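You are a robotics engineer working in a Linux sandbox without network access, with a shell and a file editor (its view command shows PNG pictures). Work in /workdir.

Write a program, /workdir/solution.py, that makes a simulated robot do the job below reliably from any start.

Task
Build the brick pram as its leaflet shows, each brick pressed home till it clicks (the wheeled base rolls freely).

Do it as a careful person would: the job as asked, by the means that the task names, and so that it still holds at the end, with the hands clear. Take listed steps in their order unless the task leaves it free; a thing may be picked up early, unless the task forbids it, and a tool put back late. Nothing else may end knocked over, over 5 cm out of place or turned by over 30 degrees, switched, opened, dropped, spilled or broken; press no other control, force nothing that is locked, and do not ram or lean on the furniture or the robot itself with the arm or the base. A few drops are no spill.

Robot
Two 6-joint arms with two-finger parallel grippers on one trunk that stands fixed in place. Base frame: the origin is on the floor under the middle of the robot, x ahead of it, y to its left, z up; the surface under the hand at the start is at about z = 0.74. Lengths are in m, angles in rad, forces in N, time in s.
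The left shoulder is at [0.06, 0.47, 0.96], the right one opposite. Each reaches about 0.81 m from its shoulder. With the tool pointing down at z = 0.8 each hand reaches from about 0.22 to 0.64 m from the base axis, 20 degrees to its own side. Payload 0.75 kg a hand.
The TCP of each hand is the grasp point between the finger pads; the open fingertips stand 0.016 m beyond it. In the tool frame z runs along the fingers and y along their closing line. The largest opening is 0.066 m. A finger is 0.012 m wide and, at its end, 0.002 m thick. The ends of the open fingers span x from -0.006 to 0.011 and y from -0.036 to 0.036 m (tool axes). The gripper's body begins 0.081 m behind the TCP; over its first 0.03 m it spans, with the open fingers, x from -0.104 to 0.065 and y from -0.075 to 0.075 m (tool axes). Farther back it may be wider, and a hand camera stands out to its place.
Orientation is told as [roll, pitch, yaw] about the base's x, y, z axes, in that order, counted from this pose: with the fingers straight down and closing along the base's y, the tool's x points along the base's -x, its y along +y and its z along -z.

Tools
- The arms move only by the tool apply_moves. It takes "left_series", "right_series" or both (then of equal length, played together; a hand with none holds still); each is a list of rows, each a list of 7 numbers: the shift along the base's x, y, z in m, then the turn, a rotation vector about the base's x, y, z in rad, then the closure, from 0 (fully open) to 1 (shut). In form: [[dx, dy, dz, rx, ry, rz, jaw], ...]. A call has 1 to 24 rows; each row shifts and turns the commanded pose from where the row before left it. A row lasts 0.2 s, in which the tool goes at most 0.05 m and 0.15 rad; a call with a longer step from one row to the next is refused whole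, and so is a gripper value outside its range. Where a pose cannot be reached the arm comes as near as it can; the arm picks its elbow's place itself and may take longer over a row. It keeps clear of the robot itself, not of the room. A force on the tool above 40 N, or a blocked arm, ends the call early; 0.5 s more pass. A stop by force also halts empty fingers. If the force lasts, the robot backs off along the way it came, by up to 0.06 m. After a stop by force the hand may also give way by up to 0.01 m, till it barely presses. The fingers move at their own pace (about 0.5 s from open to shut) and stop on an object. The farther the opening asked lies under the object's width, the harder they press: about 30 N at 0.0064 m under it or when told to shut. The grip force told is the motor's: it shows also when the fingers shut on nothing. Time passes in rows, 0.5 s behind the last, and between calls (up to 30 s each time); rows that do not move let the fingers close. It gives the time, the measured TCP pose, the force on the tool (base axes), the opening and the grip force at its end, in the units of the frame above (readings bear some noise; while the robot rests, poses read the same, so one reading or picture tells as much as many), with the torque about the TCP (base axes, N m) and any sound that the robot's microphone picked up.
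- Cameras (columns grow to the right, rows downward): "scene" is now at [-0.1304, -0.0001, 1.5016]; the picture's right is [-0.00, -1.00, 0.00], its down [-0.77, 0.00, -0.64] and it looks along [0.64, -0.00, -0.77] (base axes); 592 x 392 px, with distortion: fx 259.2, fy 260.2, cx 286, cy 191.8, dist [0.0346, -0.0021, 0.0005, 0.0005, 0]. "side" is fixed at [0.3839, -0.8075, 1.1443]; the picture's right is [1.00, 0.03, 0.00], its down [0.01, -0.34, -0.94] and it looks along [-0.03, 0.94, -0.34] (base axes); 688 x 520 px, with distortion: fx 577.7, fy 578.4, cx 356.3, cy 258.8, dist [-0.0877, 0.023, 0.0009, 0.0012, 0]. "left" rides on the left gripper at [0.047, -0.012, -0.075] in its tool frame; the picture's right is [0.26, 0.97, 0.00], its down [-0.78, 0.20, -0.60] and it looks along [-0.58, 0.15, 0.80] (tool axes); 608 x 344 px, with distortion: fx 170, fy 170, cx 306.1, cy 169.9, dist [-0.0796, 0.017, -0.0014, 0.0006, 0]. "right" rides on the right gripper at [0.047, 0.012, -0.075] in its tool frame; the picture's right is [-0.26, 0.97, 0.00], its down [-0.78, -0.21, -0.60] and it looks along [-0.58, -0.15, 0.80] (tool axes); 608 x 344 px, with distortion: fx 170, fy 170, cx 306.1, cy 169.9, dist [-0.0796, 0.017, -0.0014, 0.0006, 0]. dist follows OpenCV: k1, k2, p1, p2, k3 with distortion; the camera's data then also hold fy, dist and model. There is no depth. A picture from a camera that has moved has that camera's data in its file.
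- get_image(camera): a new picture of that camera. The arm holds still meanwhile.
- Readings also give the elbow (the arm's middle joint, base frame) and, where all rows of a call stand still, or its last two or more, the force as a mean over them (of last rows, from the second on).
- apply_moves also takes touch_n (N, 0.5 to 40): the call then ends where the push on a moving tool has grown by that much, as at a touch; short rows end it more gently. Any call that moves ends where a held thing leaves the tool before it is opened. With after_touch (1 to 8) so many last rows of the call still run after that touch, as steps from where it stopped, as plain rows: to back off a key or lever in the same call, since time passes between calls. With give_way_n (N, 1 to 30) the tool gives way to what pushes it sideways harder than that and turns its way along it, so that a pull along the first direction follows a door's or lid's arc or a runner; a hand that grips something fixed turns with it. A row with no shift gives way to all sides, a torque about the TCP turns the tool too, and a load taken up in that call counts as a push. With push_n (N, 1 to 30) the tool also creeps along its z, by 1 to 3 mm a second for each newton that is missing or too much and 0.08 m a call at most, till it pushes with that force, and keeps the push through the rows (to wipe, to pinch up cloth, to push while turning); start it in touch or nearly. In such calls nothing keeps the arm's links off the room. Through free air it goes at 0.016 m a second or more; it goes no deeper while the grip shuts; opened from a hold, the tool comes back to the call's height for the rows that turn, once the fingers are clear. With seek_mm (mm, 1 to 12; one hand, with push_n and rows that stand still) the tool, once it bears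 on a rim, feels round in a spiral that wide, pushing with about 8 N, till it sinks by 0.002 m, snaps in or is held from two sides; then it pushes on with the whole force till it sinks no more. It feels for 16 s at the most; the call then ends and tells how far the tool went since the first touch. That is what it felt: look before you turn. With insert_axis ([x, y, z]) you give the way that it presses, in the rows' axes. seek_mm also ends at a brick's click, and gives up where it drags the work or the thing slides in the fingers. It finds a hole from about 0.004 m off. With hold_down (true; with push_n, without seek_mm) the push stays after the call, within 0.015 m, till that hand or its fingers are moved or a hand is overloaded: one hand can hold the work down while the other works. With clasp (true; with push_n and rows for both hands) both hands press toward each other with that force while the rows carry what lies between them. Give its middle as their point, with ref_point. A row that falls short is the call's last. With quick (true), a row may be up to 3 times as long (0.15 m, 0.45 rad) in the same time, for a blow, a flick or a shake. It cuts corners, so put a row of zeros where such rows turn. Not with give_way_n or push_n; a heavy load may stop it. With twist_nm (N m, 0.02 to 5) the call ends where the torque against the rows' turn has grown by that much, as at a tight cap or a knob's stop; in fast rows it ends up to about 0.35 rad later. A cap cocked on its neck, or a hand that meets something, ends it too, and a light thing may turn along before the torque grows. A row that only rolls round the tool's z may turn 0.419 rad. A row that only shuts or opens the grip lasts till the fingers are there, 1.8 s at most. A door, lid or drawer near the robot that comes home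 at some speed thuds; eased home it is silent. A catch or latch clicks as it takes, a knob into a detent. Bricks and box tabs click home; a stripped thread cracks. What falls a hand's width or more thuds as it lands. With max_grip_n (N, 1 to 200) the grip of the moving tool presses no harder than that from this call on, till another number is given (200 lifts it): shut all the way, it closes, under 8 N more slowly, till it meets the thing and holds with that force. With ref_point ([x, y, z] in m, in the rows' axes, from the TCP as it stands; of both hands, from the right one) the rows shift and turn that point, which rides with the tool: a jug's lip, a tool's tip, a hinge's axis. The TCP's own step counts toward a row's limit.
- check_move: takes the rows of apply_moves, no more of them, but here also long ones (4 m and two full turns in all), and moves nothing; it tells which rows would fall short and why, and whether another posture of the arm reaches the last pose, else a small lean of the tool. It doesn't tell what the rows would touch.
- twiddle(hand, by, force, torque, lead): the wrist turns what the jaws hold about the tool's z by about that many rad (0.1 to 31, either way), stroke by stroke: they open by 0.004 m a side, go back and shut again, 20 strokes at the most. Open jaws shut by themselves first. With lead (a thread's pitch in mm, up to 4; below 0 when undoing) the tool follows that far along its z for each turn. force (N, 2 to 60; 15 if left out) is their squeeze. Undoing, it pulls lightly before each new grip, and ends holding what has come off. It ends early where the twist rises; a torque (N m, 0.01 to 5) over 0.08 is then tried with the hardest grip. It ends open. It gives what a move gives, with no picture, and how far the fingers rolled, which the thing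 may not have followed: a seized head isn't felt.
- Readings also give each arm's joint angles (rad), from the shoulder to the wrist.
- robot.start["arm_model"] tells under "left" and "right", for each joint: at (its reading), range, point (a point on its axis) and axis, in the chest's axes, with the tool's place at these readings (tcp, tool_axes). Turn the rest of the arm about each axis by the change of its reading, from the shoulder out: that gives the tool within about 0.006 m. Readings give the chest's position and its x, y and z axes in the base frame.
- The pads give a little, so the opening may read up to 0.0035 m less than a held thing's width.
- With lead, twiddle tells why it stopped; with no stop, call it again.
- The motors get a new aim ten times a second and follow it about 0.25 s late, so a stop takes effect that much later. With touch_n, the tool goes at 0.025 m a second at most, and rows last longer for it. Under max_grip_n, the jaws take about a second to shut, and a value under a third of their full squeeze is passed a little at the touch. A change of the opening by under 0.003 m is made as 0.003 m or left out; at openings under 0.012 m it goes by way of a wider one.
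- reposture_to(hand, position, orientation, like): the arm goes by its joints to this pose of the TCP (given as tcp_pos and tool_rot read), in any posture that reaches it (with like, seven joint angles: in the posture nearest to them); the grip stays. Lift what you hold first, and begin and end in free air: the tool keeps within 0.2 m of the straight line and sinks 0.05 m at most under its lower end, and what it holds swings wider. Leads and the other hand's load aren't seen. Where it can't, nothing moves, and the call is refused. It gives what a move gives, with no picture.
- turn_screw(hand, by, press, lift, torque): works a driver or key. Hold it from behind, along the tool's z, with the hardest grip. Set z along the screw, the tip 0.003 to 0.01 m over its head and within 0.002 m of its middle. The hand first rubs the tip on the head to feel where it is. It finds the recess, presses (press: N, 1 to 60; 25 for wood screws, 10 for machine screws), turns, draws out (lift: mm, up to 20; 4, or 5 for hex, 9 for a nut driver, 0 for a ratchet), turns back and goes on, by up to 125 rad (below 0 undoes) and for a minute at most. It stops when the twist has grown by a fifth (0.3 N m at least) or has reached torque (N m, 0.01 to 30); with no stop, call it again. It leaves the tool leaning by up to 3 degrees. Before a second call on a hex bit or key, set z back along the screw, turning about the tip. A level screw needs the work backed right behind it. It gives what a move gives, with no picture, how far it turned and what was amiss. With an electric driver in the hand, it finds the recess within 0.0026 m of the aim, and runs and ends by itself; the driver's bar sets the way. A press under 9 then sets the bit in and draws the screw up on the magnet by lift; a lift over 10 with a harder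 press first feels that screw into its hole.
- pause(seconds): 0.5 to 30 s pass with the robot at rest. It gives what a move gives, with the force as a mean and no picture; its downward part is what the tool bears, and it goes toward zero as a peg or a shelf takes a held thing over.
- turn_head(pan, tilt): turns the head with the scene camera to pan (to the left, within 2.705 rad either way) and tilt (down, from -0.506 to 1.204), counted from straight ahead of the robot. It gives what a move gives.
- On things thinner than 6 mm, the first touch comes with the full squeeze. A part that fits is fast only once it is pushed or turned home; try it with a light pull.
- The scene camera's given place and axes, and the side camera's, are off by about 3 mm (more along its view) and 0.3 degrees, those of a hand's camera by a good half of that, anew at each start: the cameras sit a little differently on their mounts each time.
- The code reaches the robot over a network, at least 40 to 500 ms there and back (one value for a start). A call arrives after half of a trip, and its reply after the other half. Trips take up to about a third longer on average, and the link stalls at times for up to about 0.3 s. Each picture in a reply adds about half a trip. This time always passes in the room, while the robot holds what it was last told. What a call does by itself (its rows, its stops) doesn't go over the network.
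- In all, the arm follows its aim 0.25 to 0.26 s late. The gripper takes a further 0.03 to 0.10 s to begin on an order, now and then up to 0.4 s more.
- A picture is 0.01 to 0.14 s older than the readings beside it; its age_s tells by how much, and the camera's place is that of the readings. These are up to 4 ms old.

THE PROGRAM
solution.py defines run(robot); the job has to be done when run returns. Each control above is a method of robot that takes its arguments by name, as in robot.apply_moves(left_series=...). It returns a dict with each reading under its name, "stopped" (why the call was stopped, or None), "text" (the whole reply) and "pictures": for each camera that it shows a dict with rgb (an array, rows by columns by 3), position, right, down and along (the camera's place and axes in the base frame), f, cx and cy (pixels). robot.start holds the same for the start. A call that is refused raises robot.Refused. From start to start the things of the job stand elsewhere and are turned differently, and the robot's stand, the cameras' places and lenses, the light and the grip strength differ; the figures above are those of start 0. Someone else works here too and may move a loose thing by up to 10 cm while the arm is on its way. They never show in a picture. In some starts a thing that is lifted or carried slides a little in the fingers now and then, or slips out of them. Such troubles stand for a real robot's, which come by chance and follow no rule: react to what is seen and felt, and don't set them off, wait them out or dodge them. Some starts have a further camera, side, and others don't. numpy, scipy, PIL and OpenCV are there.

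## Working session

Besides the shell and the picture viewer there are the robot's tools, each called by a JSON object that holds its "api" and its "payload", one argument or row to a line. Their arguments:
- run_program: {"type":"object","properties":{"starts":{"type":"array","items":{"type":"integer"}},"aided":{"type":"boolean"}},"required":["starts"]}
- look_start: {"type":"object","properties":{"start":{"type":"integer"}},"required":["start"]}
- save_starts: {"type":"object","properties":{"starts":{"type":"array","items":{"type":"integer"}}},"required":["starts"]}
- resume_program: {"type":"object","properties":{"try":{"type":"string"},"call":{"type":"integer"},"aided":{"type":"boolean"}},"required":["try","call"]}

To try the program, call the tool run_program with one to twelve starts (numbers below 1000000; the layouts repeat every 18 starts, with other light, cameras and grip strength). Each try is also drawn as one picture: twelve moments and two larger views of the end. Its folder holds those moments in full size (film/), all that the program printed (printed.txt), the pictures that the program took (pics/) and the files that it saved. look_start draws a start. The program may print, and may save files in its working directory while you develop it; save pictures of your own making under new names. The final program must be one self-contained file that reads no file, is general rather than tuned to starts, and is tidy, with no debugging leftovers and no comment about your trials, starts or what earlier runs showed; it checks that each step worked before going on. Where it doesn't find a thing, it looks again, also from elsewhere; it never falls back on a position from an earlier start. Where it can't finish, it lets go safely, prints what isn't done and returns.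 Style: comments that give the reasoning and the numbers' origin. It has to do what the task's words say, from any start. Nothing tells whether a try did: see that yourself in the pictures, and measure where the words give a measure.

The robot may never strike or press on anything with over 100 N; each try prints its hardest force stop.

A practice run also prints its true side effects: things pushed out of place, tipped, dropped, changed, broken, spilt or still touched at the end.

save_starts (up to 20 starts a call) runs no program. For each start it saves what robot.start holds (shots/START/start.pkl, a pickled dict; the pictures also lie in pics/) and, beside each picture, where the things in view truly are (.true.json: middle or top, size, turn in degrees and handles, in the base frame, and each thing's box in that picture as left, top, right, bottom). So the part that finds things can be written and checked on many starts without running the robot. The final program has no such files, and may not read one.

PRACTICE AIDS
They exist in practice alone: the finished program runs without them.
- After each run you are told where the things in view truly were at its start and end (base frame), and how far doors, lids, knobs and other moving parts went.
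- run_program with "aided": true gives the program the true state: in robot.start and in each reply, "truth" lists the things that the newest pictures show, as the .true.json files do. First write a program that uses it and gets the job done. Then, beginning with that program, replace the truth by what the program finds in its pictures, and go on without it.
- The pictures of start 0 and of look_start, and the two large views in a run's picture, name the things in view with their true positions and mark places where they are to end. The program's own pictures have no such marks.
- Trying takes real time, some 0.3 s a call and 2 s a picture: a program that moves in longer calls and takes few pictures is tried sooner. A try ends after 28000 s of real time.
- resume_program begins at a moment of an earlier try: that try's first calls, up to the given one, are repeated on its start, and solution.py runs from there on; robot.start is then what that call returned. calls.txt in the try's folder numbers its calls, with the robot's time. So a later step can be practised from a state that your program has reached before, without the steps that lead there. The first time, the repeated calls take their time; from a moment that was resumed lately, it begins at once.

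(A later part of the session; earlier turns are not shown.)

{"api": "run_program", "payload": {
  "starts": [80,82,84,85,86,87,88,89,90,91,94,97]
}}

```text
start 80: the program ran to its end; ended at 1621 s after 1251 calls; force stops 0; side effects: none; picture: runs/046_start80/film.png
truly, at the start (base frame, m): dark grey wheeled base middle [0.41, -0.08, 0.767], turned 0.0 degrees; blue two-by-four brick middle [0.33, -0.459, 0.761], turned 132.0 degrees; white two-by-four brick middle [0.327, 0.142, 0.761], turned 91.0 degrees; blue two-by-four brick middle [0.391, 0.112, 0.761], turned 93.0 degrees; white two-by-two brick middle [0.393, 0.26, 0.761], turned 94.0 degrees; pink two-by-two building plate middle [0.396, 0.193, 0.754], turned 86.0 degrees; blue one-by-four brick middle [0.27, -0.348, 0.761], turned 87.0 degrees; blue one-by-four brick middle [0.269, -0.252, 0.761], turned 91.0 degrees; red two-by-four brick middle [0.396, -0.248, 0.761], turned 91.0 degrees; red two-by-four brick middle [0.33, 0.241, 0.761], turned 91.0 degrees; red two-by-four sloped brick middle [0.328, -0.251, 0.761], turned 2.0 degrees; yellow round brick middle [0.273, 0.27, 0.761], turned -91.0 degrees; yellow round brick middle [0.336, -0.317, 0.761], turned -96.0 degrees; yellow one-by-four brick middle [0.269, 0.092, 0.761], turned 90.0 degrees; black one-by-four building plate middle [0.271, 0.194, 0.754], turned -92.0 degrees; toy wheel middle [0.377, -0.04, 0.763], turned to 0.0 degrees (shut 0.0, open 360.0)
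truly, at the end (base frame, m): dark grey wheeled base middle [0.372, -0.008, 0.767], turned -4.0 degrees; blue two-by-four brick middle [0.34, -0.005, 0.793], turned -94.0 degrees; white two-by-four brick middle [0.372, -0.008, 0.793], turned -94.0 degrees; blue two-by-four brick middle [0.404, -0.01, 0.793], turned 86.0 degrees; white two-by-two brick middle [0.372, -0.008, 0.812], turned 86.0 degrees; pink two-by-two building plate middle [0.404, -0.01, 0.806], turned 86.0 degrees; blue one-by-four brick middle [0.39, 0.015, 0.812], turned -4.0 degrees; blue one-by-four brick middle [0.387, -0.033, 0.812], turned 176.0 degrees; red two-by-four brick middle [0.34, -0.005, 0.812], turned 86.0 degrees; red two-by-four brick middle [0.341, -0.005, 0.831], turned 86.0 degrees; red two-by-four sloped brick middle [0.341, -0.005, 0.85], turned 176.0 degrees; yellow round brick middle [0.414, 0.013, 0.831], turned -71.0 degrees; yellow round brick middle [0.411, -0.035, 0.831], turned -107.0 degrees; yellow one-by-four brick middle [0.412, -0.011, 0.85], turned 86.0 degrees; black one-by-four building plate middle [0.412, -0.011, 0.863], turned -94.0 degrees
truly, parts that move: toy wheel turns from 0 (shut) to 360 (open) degrees: 0 at the start, -152.6 to 8 on the way, -130 at the end
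Fitted the blue 2x4 of step 2.
Fitted the white 2x4 of step 2.
Setback at the blue 2x4 of step 2: it is no longer where it was.
Fitted the blue 2x4 of step 2.
Fitted the pink 2x2 plate of step 3.
Fitted the white 2x2 of step 3.
Fitted the blue 1x4 of step 4.
Fitted the blue 1x4 of step 4.
Fitted the red 2x4 of step 5.
Fitted the red 2x4 of step 6.
Fitted the red slope of step 7.
Fitted the yellow round of step 8.
Fitted the yellow round of step 8.
Fitted the yellow 1x4 of step 9.
Setback at the black 1x4 plate of step 10: from close by it is a black 1x4 plate that lies otherwise.
Setback at the black 1x4 plate of step 10: it is no longer where it was.
Setback at the black 1x4 plate of step 10: it is not where it was.
Setback at the black 1x4 plate of step 10: from close by it is a black 1x4 plate that lies otherwise.
Setback at the black 1x4 plate of step 10: it is not where it was.
Setback at the black 1x4 plate of step 10: the fingers do not get down beside it.
Setback at the black 1x4 plate of step 10: it is not where it was.
Fitted the black 1x4 plate of step 10.
The pram is built.

start 82: the program ran to its end; ended at 1802 s after 1594 calls; force stops 0; side effects: none; picture: runs/046_start82/film.png
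truly, at the start (base frame, m): dark grey wheeled base middle [0.51, -0.03, 0.767], turned 0.0 degrees; blue two-by-four brick middle [0.434, -0.444, 0.752], turned -138.0 degrees; white two-by-four brick middle [0.427, 0.192, 0.761], turned 91.0 degrees; blue two-by-four brick middle [0.491, 0.163, 0.761], turned 93.0 degrees; white two-by-two brick middle [0.493, 0.311, 0.761], turned 94.0 degrees; pink two-by-two building plate middle [0.496, 0.243, 0.754], turned 86.0 degrees; blue one-by-four brick middle [0.361, -0.442, 0.756], turned 81.0 degrees; blue one-by-four brick middle [0.369, -0.202, 0.761], turned 91.0 degrees; red two-by-four brick middle [0.496, -0.197, 0.761], turned 91.0 degrees; red two-by-four brick middle [0.429, 0.291, 0.761], turned 91.0 degrees; red two-by-four sloped brick middle [0.428, -0.201, 0.761], turned 2.0 degrees; yellow round brick middle [0.373, 0.32, 0.761], turned -91.0 degrees; yellow round brick middle [0.475, -0.267, 0.761], turned -32.0 degrees; yellow one-by-four brick middle [0.369, 0.143, 0.761], turned 90.0 degrees; black one-by-four building plate middle [0.371, 0.244, 0.754], turned -92.0 degrees; toy wheel middle [0.477, 0.01, 0.763], turned to 0.0 degrees (shut 0.0, open 360.0)
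truly, at the end (base frame, m): dark grey wheeled base middle [0.425, 0.002, 0.767], turned 11.0 degrees; blue two-by-four brick middle [0.394, -0.004, 0.793], turned -79.0 degrees; white two-by-four brick middle [0.425, 0.002, 0.793], turned 101.0 degrees; blue two-by-four brick middle [0.457, 0.009, 0.793], turned 101.0 degrees; white two-by-two brick middle [0.425, 0.003, 0.812], turned 11.0 degrees; pink two-by-two building plate middle [0.457, 0.009, 0.806], turned 101.0 degrees; blue one-by-four brick middle [0.436, 0.029, 0.812], turned 11.0 degrees; blue one-by-four brick middle [0.446, -0.018, 0.812], turned 11.0 degrees; red two-by-four brick middle [0.394, -0.004, 0.812], turned 101.0 degrees; red two-by-four brick middle [0.394, -0.004, 0.831], turned 101.0 degrees; red two-by-four sloped brick middle [0.394, -0.004, 0.85], turned -169.0 degrees; yellow round brick middle [0.46, 0.034, 0.831], turned -83.0 degrees; yellow round brick middle [0.467, -0.014, 0.833], turned -48.0 degrees; yellow one-by-four brick middle [0.46, 0.01, 0.852], turned 96.0 degrees; black one-by-four building plate middle [0.457, 0.009, 0.866], turned -84.0 degrees
truly, parts that move: toy wheel turns from 0 (shut) to 360 (open) degrees: 0 at the start, -73.8 to 195.6 on the way, 55.5 at the end
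Fitted the blue 2x4 of step 2.
Fitted the white 2x4 of step 2.
Fitted the blue 2x4 of step 2.
Fitted the pink 2x2 plate of step 3.
Setback at the white 2x2 of step 3: it is no longer where it was.
Fitted the white 2x2 of step 3.
Fitted the blue 1x4 of step 4.
Fitted the blue 1x4 of step 4.
Fitted the red 2x4 of step 5.
Fitted the red 2x4 of step 6.
Fitted the red slope of step 7.
Fitted the yellow round of step 8.
Fitted the yellow round of step 8.
Fitted the yellow 1x4 of step 9.
Not fitted: black 1x4 plate of step 10

start 84: the program ran to its end; ended at 1761 s after 1404 calls; force stops 0; side effects: none; picture: runs/046_start84/film.png
truly, at the start (base frame, m): dark grey wheeled base middle [0.51, 0.02, 0.767], turned 0.0 degrees; blue two-by-four brick middle [0.483, -0.321, 0.761], turned -153.0 degrees; white two-by-four brick middle [0.427, 0.242, 0.761], turned 91.0 degrees; blue two-by-four brick middle [0.491, 0.212, 0.761], turned 93.0 degrees; white two-by-two brick middle [0.493, 0.36, 0.761], turned 94.0 degrees; pink two-by-two building plate middle [0.496, 0.293, 0.754], turned 86.0 degrees; blue one-by-four brick middle [0.37, -0.248, 0.761], turned 87.0 degrees; blue one-by-four brick middle [0.369, -0.152, 0.761], turned 91.0 degrees; red two-by-four brick middle [0.496, -0.148, 0.761], turned 91.0 degrees; red two-by-four brick middle [0.43, 0.341, 0.761], turned 91.0 degrees; red two-by-four sloped brick middle [0.428, -0.151, 0.761], turned 2.0 degrees; yellow round brick middle [0.373, 0.37, 0.761], turned -91.0 degrees; yellow round brick middle [0.41, -0.432, 0.752], turned 158.0 degrees; yellow one-by-four brick middle [0.369, 0.192, 0.761], turned 90.0 degrees; black one-by-four building plate middle [0.371, 0.294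, 0.754], turned -92.0 degrees; toy wheel middle [0.477, 0.06, 0.763], turned to 0.0 degrees (shut 0.0, open 360.0)
truly, at the end (base frame, m): dark grey wheeled base middle [0.429, -0.013, 0.767], turned -3.0 degrees; blue two-by-four brick middle [0.397, -0.011, 0.793], turned -93.0 degrees; white two-by-four brick middle [0.429, -0.013, 0.793], turned 87.0 degrees; blue two-by-four brick middle [0.461, -0.015, 0.793], turned 87.0 degrees; white two-by-two brick middle [0.429, -0.013, 0.812], turned 87.0 degrees; pink two-by-two building plate middle [0.46, -0.015, 0.806], turned 87.0 degrees; blue one-by-four brick middle [0.446, 0.01, 0.812], turned -3.0 degrees; blue one-by-four brick middle [0.443, -0.038, 0.812], turned -3.0 degrees; red two-by-four brick middle [0.397, -0.011, 0.812], turned 87.0 degrees; red two-by-four brick middle [0.397, -0.011, 0.831], turned 87.0 degrees; red two-by-four sloped brick middle [0.397, -0.011, 0.851], turned 177.0 degrees; yellow round brick middle [0.47, 0.009, 0.831], turned -73.0 degrees; yellow round brick middle [0.467, -0.039, 0.831], turned 150.0 degrees; yellow one-by-four brick middle [0.469, -0.015, 0.85], turned 87.0 degrees; black one-by-four building plate middle [0.469, -0.015, 0.863], turned 87.0 degrees
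truly, parts that move: toy wheel turns from 0 (shut) to 360 (open) degrees: 0 at the start, -244.5 to 118.5 on the way, -116.4 at the end
Fitted the blue 2x4 of step 2.
Fitted the white 2x4 of step 2.
Fitted the blue 2x4 of step 2.
Fitted the pink 2x2 plate of step 3.
Fitted the white 2x2 of step 3.
Fitted the blue 1x4 of step 4.
Fitted the blue 1x4 of step 4.
Setback at the red 2x4 of step 5: it is not where it was.
Fitted the red 2x4 of step 5.
Fitted the red 2x4 of step 6.
Fitted the red slope of step 7.
Fitted the yellow round of step 8.
Fitted the yellow round of step 8.
Fitted the yellow 1x4 of step 9.
Setback at the black 1x4 plate of step 10: the pram has rolled away.
Fitted the black 1x4 plate of step 10.
The pram is built.

start 85: the program ran to its end; ended at 1137 s after 983 calls; force stops 0; side effects: none; picture: runs/046_start85/film.png
truly, at the start (base frame, m): dark grey wheeled base middle [0.46, -0.13, 0.767], turned 0.0 degrees; blue two-by-four brick middle [0.398, -0.481, 0.761], turned 78.0 degrees; white two-by-four brick middle [0.377, 0.092, 0.761], turned 91.0 degrees; blue two-by-four brick middle [0.441, 0.062, 0.761], turned 93.0 degrees; white two-by-two brick middle [0.443, 0.21, 0.761], turned 94.0 degrees; pink two-by-two building plate middle [0.446, 0.143, 0.754], turned 86.0 degrees; blue one-by-four brick middle [0.32, -0.398, 0.761], turned 87.0 degrees; blue one-by-four brick middle [0.319, -0.302, 0.761], turned 91.0 degrees; red two-by-four brick middle [0.446, -0.298, 0.761], turned 91.0 degrees; red two-by-four brick middle [0.38, 0.191, 0.761], turned 91.0 degrees; red two-by-four sloped brick middle [0.378, -0.301, 0.761], turned 2.0 degrees; yellow round brick middle [0.323, 0.22, 0.761], turned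 -91.0 degrees; yellow round brick middle [0.367, -0.574, 0.752], turned -89.0 degrees; yellow one-by-four brick middle [0.319, 0.042, 0.761], turned 90.0 degrees; black one-by-four building plate middle [0.321, 0.144, 0.754], turned -92.0 degrees; toy wheel middle [0.427, -0.09, 0.763], turned to 0.0 degrees (shut 0.0, open 360.0)
truly, at the end (base frame, m): dark grey wheeled base middle [0.432, -0.058, 0.767], turned -1.0 degrees; blue two-by-four brick middle [0.464, -0.059, 0.793], turned 89.0 degrees; white two-by-four brick middle [0.432, -0.058, 0.793], turned 88.0 degrees; blue two-by-four brick middle [0.401, -0.057, 0.793], turned 89.0 degrees; white two-by-two brick middle [0.433, -0.058, 0.812], turned 88.0 degrees; pink two-by-two building plate middle [0.464, -0.059, 0.805], turned 89.0 degrees; blue one-by-four brick middle [0.449, -0.034, 0.812], turned -2.0 degrees; blue one-by-four brick middle [0.448, -0.082, 0.812], turned -2.0 degrees; red two-by-four brick middle [0.401, -0.057, 0.812], turned 89.0 degrees; red two-by-four brick middle [0.401, -0.057, 0.831], turned 89.0 degrees; red two-by-four sloped brick middle [0.401, -0.057, 0.85], turned 179.0 degrees; yellow round brick middle [0.473, -0.035, 0.831], turned -69.0 degrees; yellow round brick middle [0.472, -0.083, 0.831], turned -82.0 degrees; yellow one-by-four brick middle [0.473, -0.059, 0.85], turned 88.0 degrees; black one-by-four building plate middle [0.473, -0.059, 0.863], turned -91.0 degrees
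truly, parts that move: toy wheel turns from 0 (shut) to 360 (open) degrees: 0 at the start, -106.8 to 150.8 on the way, 132.8 at the end
Fitted the blue 2x4 of step 2.
Fitted the white 2x4 of step 2.
Fitted the blue 2x4 of step 2.
Fitted the pink 2x2 plate of step 3.
Fitted the white 2x2 of step 3.
Fitted the blue 1x4 of step 4.
Fitted the blue 1x4 of step 4.
Fitted the red 2x4 of step 5.
Fitted the red 2x4 of step 6.
Fitted the red slope of step 7.
Fitted the yellow round of step 8.
Setback at the yellow round of step 8: it is no longer where it was.
Fitted the yellow round of step 8.
Fitted the yellow 1x4 of step 9.
Setback at the black 1x4 plate of step 10: from close by it is a black 1x4 plate that lies otherwise.
Setback at the black 1x4 plate of step 10: it is no longer where it was.
Fitted the black 1x4 plate of step 10.
The pram is built.

start 86: the program ran to its end; ended at 1721 s after 1077 calls; force stops 1, the hardest at 40 N; side effects: none; picture: runs/046_start86/film.png
truly, at the start (base frame, m): dark grey wheeled base middle [0.51, -0.027, 0.767], turned 0.0 degrees; blue two-by-four brick middle [0.43, -0.394, 0.761], turned -173.0 degrees; white two-by-four brick middle [0.426, 0.194, 0.761], turned 91.0 degrees; blue two-by-four brick middle [0.49, 0.165, 0.761], turned 93.0 degrees; white two-by-two brick middle [0.491, 0.313, 0.761], turned 94.0 degrees; pink two-by-two building plate middle [0.495, 0.246, 0.754], turned 86.0 degrees; blue one-by-four brick middle [0.507, -0.271, 0.761], turned 148.0 degrees; blue one-by-four brick middle [0.37, -0.2, 0.761], turned 91.0 degrees; red two-by-four brick middle [0.498, -0.195, 0.761], turned 92.0 degrees; red two-by-four brick middle [0.428, 0.293, 0.761], turned 92.0 degrees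; red two-by-four sloped brick middle [0.43, -0.199, 0.761], turned 2.0 degrees; yellow round brick middle [0.371, 0.322, 0.761], turned -91.0 degrees; yellow round brick middle [0.453, -0.479, 0.752], turned 21.0 degrees; yellow one-by-four brick middle [0.368, 0.144, 0.761], turned 91.0 degrees; black one-by-four building plate middle [0.37, 0.246, 0.754], turned -91.0 degrees; toy wheel middle [0.478, -0.067, 0.763], turned to 0.0 degrees (shut 0.0, open 360.0)
truly, at the end (base frame, m): dark grey wheeled base middle [0.416, 0.008, 0.767], turned -4.0 degrees; blue two-by-four brick middle [0.384, 0.011, 0.793], turned -94.0 degrees; white two-by-four brick middle [0.416, 0.008, 0.793], turned 86.0 degrees; blue two-by-four brick middle [0.448, 0.006, 0.793], turned 86.0 degrees; white two-by-two brick middle [0.416, 0.008, 0.812], turned 86.0 degrees; pink two-by-two building plate middle [0.448, 0.006, 0.805], turned 86.0 degrees; blue one-by-four brick middle [0.434, 0.031, 0.812], turned 176.0 degrees; blue one-by-four brick middle [0.43, -0.017, 0.812], turned -4.0 degrees; red two-by-four brick middle [0.384, 0.011, 0.812], turned 86.0 degrees; red two-by-four brick middle [0.384, 0.011, 0.831], turned 86.0 degrees; red two-by-four sloped brick middle [0.384, 0.011, 0.85], turned 176.0 degrees; yellow round brick middle [0.458, 0.03, 0.831], turned -73.0 degrees; yellow round brick middle [0.454, -0.018, 0.831], turned 15.0 degrees; yellow one-by-four brick middle [0.456, 0.006, 0.85], turned 86.0 degrees; black one-by-four building plate middle [0.456, 0.006, 0.863], turned -94.0 degrees
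truly, parts that move: toy wheel turns from 0 (shut) to 360 (open) degrees: 0 at the start, -121.9 to 15.1 on the way, -109.6 at the end
Fitted the blue 2x4 of step 2.
Fitted the white 2x4 of step 2.
Fitted the blue 2x4 of step 2.
Fitted the pink 2x2 plate of step 3.
Fitted the white 2x2 of step 3.
Fitted the blue 1x4 of step 4.
Fitted the blue 1x4 of step 4.
Fitted the red 2x4 of step 5.
Fitted the red 2x4 of step 6.
Fitted the red slope of step 7.
Setback at the yellow round of step 8: it is no longer where it was.
Fitted the yellow round of step 8.
Fitted the yellow round of step 8.
Fitted the yellow 1x4 of step 9.
Fitted the black 1x4 plate of step 10.
The pram is built.

start 87: the program ran to its end; ended at 1276 s after 1107 calls; force stops 0; side effects: none; picture: runs/046_start87/film.png
truly, at the start (base frame, m): dark grey wheeled base middle [0.453, 0.053, 0.767], turned 0.0 degrees; blue two-by-four brick middle [0.412, -0.259, 0.761], turned 132.0 degrees; white two-by-four brick middle [0.369, 0.275, 0.761], turned 91.0 degrees; blue two-by-four brick middle [0.433, 0.245, 0.761], turned 93.0 degrees; white two-by-two brick middle [0.435, 0.393, 0.761], turned 94.0 degrees; pink two-by-two building plate middle [0.438, 0.326, 0.754], turned 86.0 degrees; blue one-by-four brick middle [0.31, -0.179, 0.761], turned -13.0 degrees; blue one-by-four brick middle [0.312, -0.12, 0.761], turned 91.0 degrees; red two-by-four brick middle [0.44, -0.115, 0.761], turned 92.0 degrees; red two-by-four brick middle [0.371, 0.373, 0.761], turned 91.0 degrees; red two-by-four sloped brick middle [0.371, -0.119, 0.761], turned 2.0 degrees; yellow round brick middle [0.315, 0.402, 0.761], turned -91.0 degrees; yellow round brick middle [0.308, -0.319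, 0.761], turned -52.0 degrees; yellow one-by-four brick middle [0.311, 0.225, 0.761], turned 91.0 degrees; black one-by-four building plate middle [0.313, 0.326, 0.754], turned -92.0 degrees; toy wheel middle [0.42, 0.093, 0.763], turned to 0.0 degrees (shut 0.0, open 360.0)
truly, at the end (base frame, m): dark grey wheeled base middle [0.352, -0.005, 0.767], turned 5.0 degrees; blue two-by-four brick middle [0.32, -0.008, 0.793], turned -85.0 degrees; white two-by-four brick middle [0.352, -0.005, 0.793], turned 95.0 degrees; blue two-by-four brick middle [0.384, -0.003, 0.793], turned 95.0 degrees; white two-by-two brick middle [0.352, -0.005, 0.812], turned 95.0 degrees; pink two-by-two building plate middle [0.384, -0.003, 0.806], turned 95.0 degrees; blue one-by-four brick middle [0.366, 0.02, 0.812], turned 5.0 degrees; blue one-by-four brick middle [0.37, -0.028, 0.812], turned -175.0 degrees; red two-by-four brick middle [0.321, -0.008, 0.812], turned 95.0 degrees; red two-by-four brick middle [0.321, -0.008, 0.831], turned 95.0 degrees; red two-by-four sloped brick middle [0.321, -0.008, 0.85], turned -175.0 degrees; yellow round brick middle [0.39, 0.022, 0.831], turned -92.0 degrees; yellow round brick middle [0.394, -0.026, 0.831], turned -57.0 degrees; yellow one-by-four brick middle [0.392, -0.002, 0.85], turned 95.0 degrees; black one-by-four building plate middle [0.392, -0.002, 0.863], turned -85.0 degrees
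truly, parts that move: toy wheel turns from 0 (shut) to 360 (open) degrees: 0 at the start, -107.6 to 140.6 on the way, -94.2 at the end
Fitted the blue 2x4 of step 2.
Fitted the white 2x4 of step 2.
Fitted the blue 2x4 of step 2.
Fitted the pink 2x2 plate of step 3.
Fitted the white 2x2 of step 3.
Fitted the blue 1x4 of step 4.
Fitted the blue 1x4 of step 4.
Fitted the red 2x4 of step 5.
Fitted the red 2x4 of step 6.
Fitted the red slope of step 7.
Fitted the yellow round of step 8.
Fitted the yellow round of step 8.
Fitted the yellow 1x4 of step 9.
Fitted the black 1x4 plate of step 10.
The pram is built.

start 88: the program ran to its end; ended at 1142 s after 942 calls; force stops 0; side effects: none; picture: runs/046_start88/film.png
truly, at the start (base frame, m): dark grey wheeled base middle [0.46, 0.07, 0.767], turned 0.0 degrees; blue two-by-four brick middle [0.342, -0.334, 0.757], turned -73.0 degrees; white two-by-four brick middle [0.377, 0.292, 0.761], turned 91.0 degrees; blue two-by-four brick middle [0.441, 0.262, 0.761], turned 93.0 degrees; white two-by-two brick middle [0.443, 0.41, 0.761], turned 94.0 degrees; pink two-by-two building plate middle [0.446, 0.343, 0.754], turned 86.0 degrees; blue one-by-four brick middle [0.32, -0.198, 0.761], turned 87.0 degrees; blue one-by-four brick middle [0.319, -0.102, 0.761], turned 91.0 degrees; red two-by-four brick middle [0.446, -0.098, 0.761], turned 91.0 degrees; red two-by-four brick middle [0.38, 0.391, 0.761], turned 91.0 degrees; red two-by-four sloped brick middle [0.378, -0.101, 0.761], turned 2.0 degrees; yellow round brick middle [0.323, 0.42, 0.761], turned -91.0 degrees; yellow round brick middle [0.458, -0.164, 0.761], turned 166.0 degrees; yellow one-by-four brick middle [0.319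, 0.242, 0.761], turned 90.0 degrees; black one-by-four building plate middle [0.321, 0.344, 0.754], turned -92.0 degrees; toy wheel middle [0.427, 0.03, 0.763], turned to 0.0 degrees (shut 0.0, open 360.0)
truly, at the end (base frame, m): dark grey wheeled base middle [0.382, -0.001, 0.767], turned 5.0 degrees; blue two-by-four brick middle [0.35, -0.004, 0.793], turned 95.0 degrees; white two-by-four brick middle [0.382, -0.001, 0.793], turned 95.0 degrees; blue two-by-four brick middle [0.414, 0.001, 0.793], turned 95.0 degrees; white two-by-two brick middle [0.382, -0.001, 0.812], turned 5.0 degrees; pink two-by-two building plate middle [0.414, 0.001, 0.806], turned 95.0 degrees; blue one-by-four brick middle [0.396, 0.024, 0.812], turned 5.0 degrees; blue one-by-four brick middle [0.4, -0.024, 0.812], turned 5.0 degrees; red two-by-four brick middle [0.35, -0.004, 0.812], turned 95.0 degrees; red two-by-four brick middle [0.35, -0.004, 0.831], turned 95.0 degrees; red two-by-four sloped brick middle [0.35, -0.004, 0.85], turned -175.0 degrees; yellow round brick middle [0.42, 0.026, 0.831], turned -99.0 degrees; yellow round brick middle [0.424, -0.022, 0.831], turned 164.0 degrees; yellow one-by-four brick middle [0.422, 0.002, 0.85], turned 95.0 degrees; black one-by-four building plate middle [0.422, 0.002, 0.863], turned 95.0 degrees
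truly, parts that move: toy wheel turns from 0 (shut) to 360 (open) degrees: 0 at the start, -156.9 to 12.1 on the way, -127.9 at the end
Fitted the blue 2x4 of step 2.
Fitted the white 2x4 of step 2.
Fitted the blue 2x4 of step 2.
Fitted the pink 2x2 plate of step 3.
Fitted the white 2x2 of step 3.
Fitted the blue 1x4 of step 4.
Fitted the blue 1x4 of step 4.
Fitted the red 2x4 of step 5.
Fitted the red 2x4 of step 6.
Fitted the red slope of step 7.
Fitted the yellow round of step 8.
Fitted the yellow round of step 8.
Fitted the yellow 1x4 of step 9.
Setback at the black 1x4 plate of step 10: the fingers do not get down beside it.
Fitted the black 1x4 plate of step 10.
The pram is built.

start 89: the program ran to its end; ended at 1302 s after 998 calls; force stops 1, the hardest at 56 N; side effects: none; picture: runs/046_start89/film.png
truly, at the start (base frame, m): dark grey wheeled base middle [0.424, 0.069, 0.767], turned 1.0 degrees; blue two-by-four brick middle [0.326, -0.245, 0.761], turned -139.0 degrees; white two-by-four brick middle [0.337, 0.29, 0.761], turned 92.0 degrees; blue two-by-four brick middle [0.402, 0.261, 0.761], turned 94.0 degrees; white two-by-two brick middle [0.401, 0.409, 0.761], turned 95.0 degrees; pink two-by-two building plate middle [0.406, 0.342, 0.754], turned 87.0 degrees; blue one-by-four brick middle [0.412, -0.175, 0.761], turned 40.0 degrees; blue one-by-four brick middle [0.286, -0.105, 0.761], turned 92.0 degrees; red two-by-four brick middle [0.413, -0.098, 0.761], turned 92.0 degrees; red two-by-four brick middle [0.338, 0.389, 0.761], turned 92.0 degrees; red two-by-four sloped brick middle [0.345, -0.103, 0.761], turned 3.0 degrees; yellow round brick middle [0.281, 0.417, 0.761], turned -90.0 degrees; yellow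 round brick middle [0.275, -0.347, 0.752], turned -19.0 degrees; yellow one-by-four brick middle [0.28, 0.239, 0.761], turned 91.0 degrees; black one-by-four building plate middle [0.281, 0.341, 0.754], turned -91.0 degrees; toy wheel middle [0.392, 0.029, 0.763], turned to 0.0 degrees (shut 0.0, open 360.0)
truly, at the end (base frame, m): dark grey wheeled base middle [0.372, 0.012, 0.767], turned 4.0 degrees; blue two-by-four brick middle [0.341, 0.01, 0.793], turned -86.0 degrees; white two-by-four brick middle [0.372, 0.012, 0.793], turned 94.0 degrees; blue two-by-four brick middle [0.404, 0.015, 0.793], turned 94.0 degrees; white two-by-two brick middle [0.372, 0.012, 0.812], turned -176.0 degrees; pink two-by-two building plate middle [0.404, 0.015, 0.806], turned 94.0 degrees; blue one-by-four brick middle [0.387, 0.037, 0.812], turned 4.0 degrees; blue one-by-four brick middle [0.39, -0.011, 0.812], turned 4.0 degrees; red two-by-four brick middle [0.341, 0.01, 0.812], turned 94.0 degrees; red two-by-four brick middle [0.341, 0.01, 0.831], turned 94.0 degrees; red two-by-four sloped brick middle [0.341, 0.01, 0.85], turned -176.0 degrees; yellow round brick middle [0.411, 0.039, 0.831], turned -85.0 degrees; yellow round brick middle [0.414, -0.009, 0.831], turned -24.0 degrees; yellow one-by-four brick middle [0.412, 0.015, 0.85], turned 94.0 degrees; black one-by-four building plate middle [0.412, 0.015, 0.863], turned -86.0 degrees
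truly, parts that move: toy wheel turns from 0 (shut) to 360 (open) degrees: 0 at the start, -114 to 59 on the way, -64.4 at the end
Fitted the blue 2x4 of step 2.
Fitted the white 2x4 of step 2.
Fitted the blue 2x4 of step 2.
Fitted the pink 2x2 plate of step 3.
Fitted the white 2x2 of step 3.
Fitted the blue 1x4 of step 4.
Fitted the blue 1x4 of step 4.
Fitted the red 2x4 of step 5.
Fitted the red 2x4 of step 6.
Fitted the red slope of step 7.
Fitted the yellow round of step 8.
Setback at the yellow round of step 8: the right arm was stopped: stopped in row 7 (right hand): the force on the tool passed its limit at 56 N (the readings are from after the stop); the commanded pose is now the measured one.
Fitted the yellow round of step 8.
Fitted the yellow 1x4 of step 9.
Fitted the black 1x4 plate of step 10.
The pram is built.

start 90: the program ran to its end; ended at 2007 s after 1430 calls; force stops 0; side effects: none; picture: runs/046_start90/film.png
truly, at the start (base frame, m): dark grey wheeled base middle [0.416, 0.023, 0.767], turned 2.0 degrees; blue two-by-four brick middle [0.403, -0.299, 0.761], turned 98.0 degrees; white two-by-four brick middle [0.327, 0.243, 0.761], turned 92.0 degrees; blue two-by-four brick middle [0.391, 0.215, 0.761], turned 94.0 degrees; white two-by-two brick middle [0.389, 0.363, 0.761], turned 95.0 degrees; pink two-by-two building plate middle [0.394, 0.296, 0.754], turned 87.0 degrees; blue one-by-four brick middle [0.423, -0.217, 0.761], turned 138.0 degrees; blue one-by-four brick middle [0.279, -0.152, 0.761], turned 92.0 degrees; red two-by-four brick middle [0.406, -0.145, 0.761], turned 93.0 degrees; red two-by-four brick middle [0.326, 0.342, 0.761], turned 93.0 degrees; red two-by-four sloped brick middle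 [0.338, -0.15, 0.761], turned 3.0 degrees; yellow round brick middle [0.269, 0.369, 0.761], turned -90.0 degrees; yellow round brick middle [0.276, -0.222, 0.761], turned 115.0 degrees; yellow one-by-four brick middle [0.27, 0.192, 0.761], turned 92.0 degrees; black one-by-four building plate middle [0.269, 0.293, 0.754], turned -90.0 degrees; toy wheel middle [0.384, -0.018, 0.763], turned to 0.0 degrees (shut 0.0, open 360.0)
truly, at the end (base frame, m): dark grey wheeled base middle [0.397, 0.005, 0.767], turned 3.0 degrees; blue two-by-four brick middle [0.365, 0.003, 0.793], turned -87.0 degrees; white two-by-four brick middle [0.397, 0.005, 0.793], turned -87.0 degrees; blue two-by-four brick middle [0.429, 0.006, 0.793], turned 93.0 degrees; white two-by-two brick middle [0.397, 0.005, 0.812], turned 93.0 degrees; pink two-by-two building plate middle [0.429, 0.006, 0.806], turned 93.0 degrees; blue one-by-four brick middle [0.412, 0.029, 0.812], turned -177.0 degrees; blue one-by-four brick middle [0.414, -0.019, 0.812], turned -177.0 degrees; red two-by-four brick middle [0.365, 0.003, 0.812], turned 93.0 degrees; red two-by-four brick middle [0.365, 0.003, 0.831], turned 93.0 degrees; red two-by-four sloped brick middle [0.365, 0.003, 0.85], turned -177.0 degrees; yellow round brick middle [0.436, 0.031, 0.831], turned -66.0 degrees; yellow round brick middle [0.438, -0.017, 0.831], turned 102.0 degrees; yellow one-by-four brick middle [0.437, 0.007, 0.85], turned -87.0 degrees; black one-by-four building plate middle [0.437, 0.007, 0.863], turned -87.0 degrees
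truly, parts that move: toy wheel turns from 0 (shut) to 360 (open) degrees: 0 at the start, -352.3 to 87 on the way, -26.4 at the end
Fitted the blue 2x4 of step 2.
Fitted the white 2x4 of step 2.
Fitted the blue 2x4 of step 2.
Fitted the pink 2x2 plate of step 3.
Fitted the white 2x2 of step 3.
Fitted the blue 1x4 of step 4.
Fitted the blue 1x4 of step 4.
Fitted the red 2x4 of step 5.
Fitted the red 2x4 of step 6.
Fitted the red slope of step 7.
Fitted the yellow round of step 8.
Fitted the yellow round of step 8.
Fitted the yellow 1x4 of step 9.
Setback at the black 1x4 plate of step 10: the brick does not go onto its studs.
Fitted the yellow 1x4 of step 9.
Fitted the black 1x4 plate of step 10.
The pram is built.

start 91: the program ran to its end; ended at 1406 s after 1256 calls; force stops 0; side effects: none; picture: runs/046_start91/film.png
truly, at the start (base frame, m): dark grey wheeled base middle [0.458, -0.028, 0.767], turned 1.0 degrees; blue two-by-four brick middle [0.407, -0.316, 0.761], turned 146.0 degrees; white two-by-four brick middle [0.371, 0.193, 0.761], turned 92.0 degrees; blue two-by-four brick middle [0.436, 0.164, 0.761], turned 94.0 degrees; white two-by-two brick middle [0.435, 0.312, 0.761], turned 94.0 degrees; pink two-by-two building plate middle [0.44, 0.245, 0.754], turned 87.0 degrees; blue one-by-four brick middle [0.322, -0.298, 0.761], turned 88.0 degrees; blue one-by-four brick middle [0.319, -0.202, 0.761], turned 92.0 degrees; red two-by-four brick middle [0.446, -0.196, 0.761], turned 92.0 degrees; red two-by-four brick middle [0.372, 0.292, 0.761], turned 92.0 degrees; red two-by-four sloped brick middle [0.378, -0.2, 0.761], turned 2.0 degrees; yellow round brick middle [0.315, 0.32, 0.761], turned -90.0 degrees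; yellow round brick middle [0.321, -0.371, 0.761], turned 93.0 degrees; yellow one-by-four brick middle [0.314, 0.142, 0.761], turned 91.0 degrees; black one-by-four building plate middle [0.314, 0.244, 0.754], turned -91.0 degrees; toy wheel middle [0.424, 0.012, 0.763], turned to 0.0 degrees (shut 0.0, open 360.0)
truly, at the end (base frame, m): dark grey wheeled base middle [0.406, -0.016, 0.767], turned 4.0 degrees; blue two-by-four brick middle [0.375, -0.019, 0.793], turned 94.0 degrees; white two-by-four brick middle [0.406, -0.016, 0.793], turned 94.0 degrees; blue two-by-four brick middle [0.438, -0.014, 0.793], turned 94.0 degrees; white two-by-two brick middle [0.406, -0.016, 0.812], turned 94.0 degrees; pink two-by-two building plate middle [0.438, -0.014, 0.806], turned 94.0 degrees; blue one-by-four brick middle [0.421, 0.009, 0.812], turned -176.0 degrees; blue one-by-four brick middle [0.424, -0.039, 0.812], turned -176.0 degrees; red two-by-four brick middle [0.375, -0.019, 0.812], turned 94.0 degrees; red two-by-four brick middle [0.375, -0.019, 0.831], turned 94.0 degrees; red two-by-four sloped brick middle [0.375, -0.018, 0.85], turned -176.0 degrees; yellow round brick middle [0.445, 0.01, 0.831], turned -91.0 degrees; yellow round brick middle [0.448, -0.037, 0.831], turned 98.0 degrees; yellow one-by-four brick middle [0.446, -0.013, 0.85], turned 94.0 degrees; black one-by-four building plate middle [0.446, -0.014, 0.863], turned -86.0 degrees
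truly, parts that move: toy wheel turns from 0 (shut) to 360 (open) degrees: 0 at the start, -119.6 to 187.3 on the way, 156.1 at the end
Fitted the blue 2x4 of step 2.
Fitted the white 2x4 of step 2.
Fitted the blue 2x4 of step 2.
Fitted the pink 2x2 plate of step 3.
Fitted the white 2x2 of step 3.
Fitted the blue 1x4 of step 4.
Fitted the blue 1x4 of step 4.
Fitted the red 2x4 of step 5.
Fitted the red 2x4 of step 6.
Fitted the red slope of step 7.
Fitted the yellow round of step 8.
Fitted the yellow round of step 8.
Fitted the yellow 1x4 of step 9.
Fitted the black 1x4 plate of step 10.
The pram is built.

start 94: the program ran to its end; ended at 1944 s after 1332 calls; force stops 0; side effects: none; picture: runs/046_start94/film.png
truly, at the start (base frame, m): dark grey wheeled base middle [0.46, -0.03, 0.767], turned 0.0 degrees; blue two-by-four brick middle [0.353, -0.444, 0.752], turned -163.0 degrees; white two-by-four brick middle [0.377, 0.192, 0.761], turned 91.0 degrees; blue two-by-four brick middle [0.441, 0.162, 0.761], turned 93.0 degrees; white two-by-two brick middle [0.443, 0.31, 0.761], turned 94.0 degrees; pink two-by-two building plate middle [0.446, 0.243, 0.754], turned 86.0 degrees; blue one-by-four brick middle [0.315, -0.355, 0.761], turned -155.0 degrees; blue one-by-four brick middle [0.319, -0.202, 0.761], turned 91.0 degrees; red two-by-four brick middle [0.446, -0.198, 0.761], turned 91.0 degrees; red two-by-four brick middle [0.38, 0.291, 0.761], turned 91.0 degrees; red two-by-four sloped brick middle [0.378, -0.201, 0.761], turned 2.0 degrees; yellow round brick middle [0.323, 0.32, 0.761], turned -91.0 degrees; yellow round brick middle [0.417, -0.26, 0.761], turned -176.0 degrees; yellow one-by-four brick middle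 [0.319, 0.142, 0.761], turned 90.0 degrees; black one-by-four building plate middle [0.321, 0.244, 0.754], turned -92.0 degrees; toy wheel middle [0.427, 0.01, 0.763], turned to 0.0 degrees (shut 0.0, open 360.0)
truly, at the end (base frame, m): dark grey wheeled base middle [0.386, -0.021, 0.767], turned -6.0 degrees; blue two-by-four brick middle [0.354, -0.018, 0.793], turned -96.0 degrees; white two-by-four brick middle [0.386, -0.021, 0.793], turned 84.0 degrees; blue two-by-four brick middle [0.417, -0.024, 0.793], turned 84.0 degrees; white two-by-two brick middle [0.386, -0.021, 0.812], turned 84.0 degrees; pink two-by-two building plate middle [0.417, -0.024, 0.806], turned 84.0 degrees; blue one-by-four brick middle [0.404, 0.001, 0.812], turned 174.0 degrees; blue one-by-four brick middle [0.399, -0.046, 0.812], turned -6.0 degrees; red two-by-four brick middle [0.354, -0.018, 0.831], turned 84.0 degrees; red two-by-four brick middle [0.354, -0.018, 0.812], turned 84.0 degrees; red two-by-four sloped brick middle [0.354, -0.018, 0.85], turned 174.0 degrees; yellow round brick middle [0.428, -0.001, 0.831], turned -96.0 degrees; yellow round brick middle [0.423, -0.049, 0.831], turned 158.0 degrees; yellow one-by-four brick middle [0.425, -0.025, 0.85], turned 84.0 degrees; black one-by-four building plate middle [0.425, -0.025, 0.863], turned -96.0 degrees
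truly, parts that move: toy wheel turns from 0 (shut) to 360 (open) degrees: 0 at the start, -181.3 to 33.7 on the way, -33.1 at the end
Fitted the blue 2x4 of step 2.
Fitted the white 2x4 of step 2.
Fitted the blue 2x4 of step 2.
Fitted the pink 2x2 plate of step 3.
Fitted the white 2x2 of step 3.
Fitted the blue 1x4 of step 4.
Fitted the blue 1x4 of step 4.
Fitted the red 2x4 of step 5.
Fitted the red 2x4 of step 6.
Fitted the red slope of step 7.
Fitted the yellow round of step 8.
Fitted the yellow round of step 8.
Fitted the yellow 1x4 of step 9.
Fitted the black 1x4 plate of step 10.
The pram is built.

start 97: the program ran to its end; ended at 1798 s after 1117 calls; force stops 0; side effects: none; picture: runs/046_start97/film.png
truly, at the start (base frame, m): dark grey wheeled base middle [0.41, -0.08, 0.767], turned 0.0 degrees; blue two-by-four brick middle [0.44, -0.328, 0.761], turned -33.0 degrees; white two-by-four brick middle [0.327, 0.142, 0.761], turned 91.0 degrees; blue two-by-four brick middle [0.391, 0.112, 0.761], turned 93.0 degrees; white two-by-two brick middle [0.393, 0.26, 0.761], turned 94.0 degrees; pink two-by-two building plate middle [0.396, 0.193, 0.754], turned 86.0 degrees; blue one-by-four brick middle [0.28, -0.394, 0.761], turned -78.0 degrees; blue one-by-four brick middle [0.269, -0.252, 0.761], turned 91.0 degrees; red two-by-four brick middle [0.396, -0.248, 0.761], turned 91.0 degrees; red two-by-four brick middle [0.33, 0.241, 0.761], turned 91.0 degrees; red two-by-four sloped brick middle [0.328, -0.251, 0.761], turned 2.0 degrees; yellow round brick middle [0.273, 0.27, 0.761], turned -91.0 degrees; yellow round brick middle [0.266, -0.486, 0.748], turned 1.0 degrees; yellow one-by-four brick middle [0.269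, 0.092, 0.761], turned 90.0 degrees; black one-by-four building plate middle [0.271, 0.194, 0.754], turned -92.0 degrees; toy wheel middle [0.377, -0.04, 0.763], turned to 0.0 degrees (shut 0.0, open 360.0)
truly, at the end (base frame, m): dark grey wheeled base middle [0.391, -0.001, 0.767], turned -10.0 degrees; blue two-by-four brick middle [0.359, 0.005, 0.793], turned -100.0 degrees; white two-by-four brick middle [0.391, -0.001, 0.793], turned -100.0 degrees; blue two-by-four brick middle [0.422, -0.006, 0.793], turned 80.0 degrees; white two-by-two brick middle [0.391, -0.001, 0.812], turned 80.0 degrees; pink two-by-two building plate middle [0.422, -0.006, 0.806], turned 80.0 degrees; blue one-by-four brick middle [0.41, 0.02, 0.812], turned 170.0 degrees; blue one-by-four brick middle [0.402, -0.027, 0.812], turned -10.0 degrees; red two-by-four brick middle [0.359, 0.005, 0.812], turned 80.0 degrees; red two-by-four brick middle [0.359, 0.005, 0.831], turned 80.0 degrees; red two-by-four sloped brick middle [0.359, 0.005, 0.85], turned 170.0 degrees; yellow round brick middle [0.426, -0.032, 0.831], turned -34.0 degrees; yellow round brick middle [0.266, -0.486, 0.748], turned 1.0 degrees; yellow one-by-four brick middle [0.429, -0.006, 0.847], turned 81.0 degrees; black one-by-four building plate middle [0.271, 0.193, 0.754], turned -92.0 degrees
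truly, parts that move: toy wheel turns from 0 (shut) to 360 (open) degrees: 0 at the start, -77.4 to 45.5 on the way, -67.1 at the end
Fitted the blue 2x4 of step 2.
Fitted the white 2x4 of step 2.
Fitted the blue 2x4 of step 2.
Fitted the pink 2x2 plate of step 3.
Fitted the white 2x2 of step 3.
Setback at the blue 1x4 of step 4: it is no longer where it was.
Fitted the blue 1x4 of step 4.
Fitted the blue 1x4 of step 4.
Fitted the red 2x4 of step 5.
Fitted the red 2x4 of step 6.
Fitted the red slope of step 7.
Setback at the yellow round of step 8: from close by it is a yellow round that lies otherwise.
Fitted the yellow round of step 8.
Setback at the yellow round of step 8: the brick is not in view or out of reach.
Fitted the yellow round of step 8.
Setback at the yellow 1x4 of step 9: it is not on the pram.
Setback at the yellow 1x4 of step 9: the right arm does not reach there.
Setback at the yellow 1x4 of step 9: the right arm does not reach there.
Setback at the yellow 1x4 of step 9: the left arm does not reach there.
Setback at the yellow 1x4 of step 9: the right arm does not reach there.
Setback at the yellow 1x4 of step 9: the left arm does not reach there.
Setback at the yellow 1x4 of step 9: the right arm does not reach there.
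Setback at the yellow 1x4 of step 9: the left arm does not reach there.
Setback at the yellow 1x4 of step 9: the right arm does not reach there.
Setback at the yellow 1x4 of step 9: the right arm does not reach there.
Setback at the yellow 1x4 of step 9: the left arm does not reach there.
Setback at the yellow 1x4 of step 9: it is not where it was.
Setback at the yellow 1x4 of step 9: it is not where it was.
Setback at the yellow 1x4 of step 9: the left arm does not reach there.
Setback at the yellow 1x4 of step 9: the right arm does not reach there.
Setback at the yellow 1x4 of step 9: the right arm does not reach there.
Setback at the yellow 1x4 of step 9: the left arm does not reach there.
Setback at the yellow 1x4 of step 9: the right arm does not reach there.
Not fitted: yellow 1x4 of step 9, black 1x4 plate of step 10
```

```bash
cd /workdir; cp solution.py tmp/solution_046.py
ls runs/046_start97 | head; wc -l runs/046_start97/calls.txt; grep -n "reposture" runs/046_start97/calls.txt | awk '{printf "%s ", $1}' | sed 's/[0-9]*://g'; echo; grep -n "reposture" runs/046_start82/calls.txt | awk '{printf "%s ", $1}' | sed 's/[0-9]*://g'; ls runs/046_start97/pics | tail -3
```

```text
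calls.txt
film
film.png
pics
printed.txt
solution.py
1117 runs/046_start97/calls.txt
3 5 37 78 125 179 208 248 296 309 354 402 460 501 548 557 632 639 645 671 697 704 710 719 766 793 820 887 916 928 940 950 962 972 984 994 1006 1018 1028 1041 1048 1061 1071 1083 1095 1105 1117 
3 5 32 90 150 201 227 274 288 337 404 573 683 707 787 880 921 1011 1052 1076 1159 1185 1216 1222 1259 1265 1298 1304 1336 1342 1382 1388 1436 1444 1486 1493 1537 1545 1587 1594 994_scene.png
997_left.json
997_left.png
```

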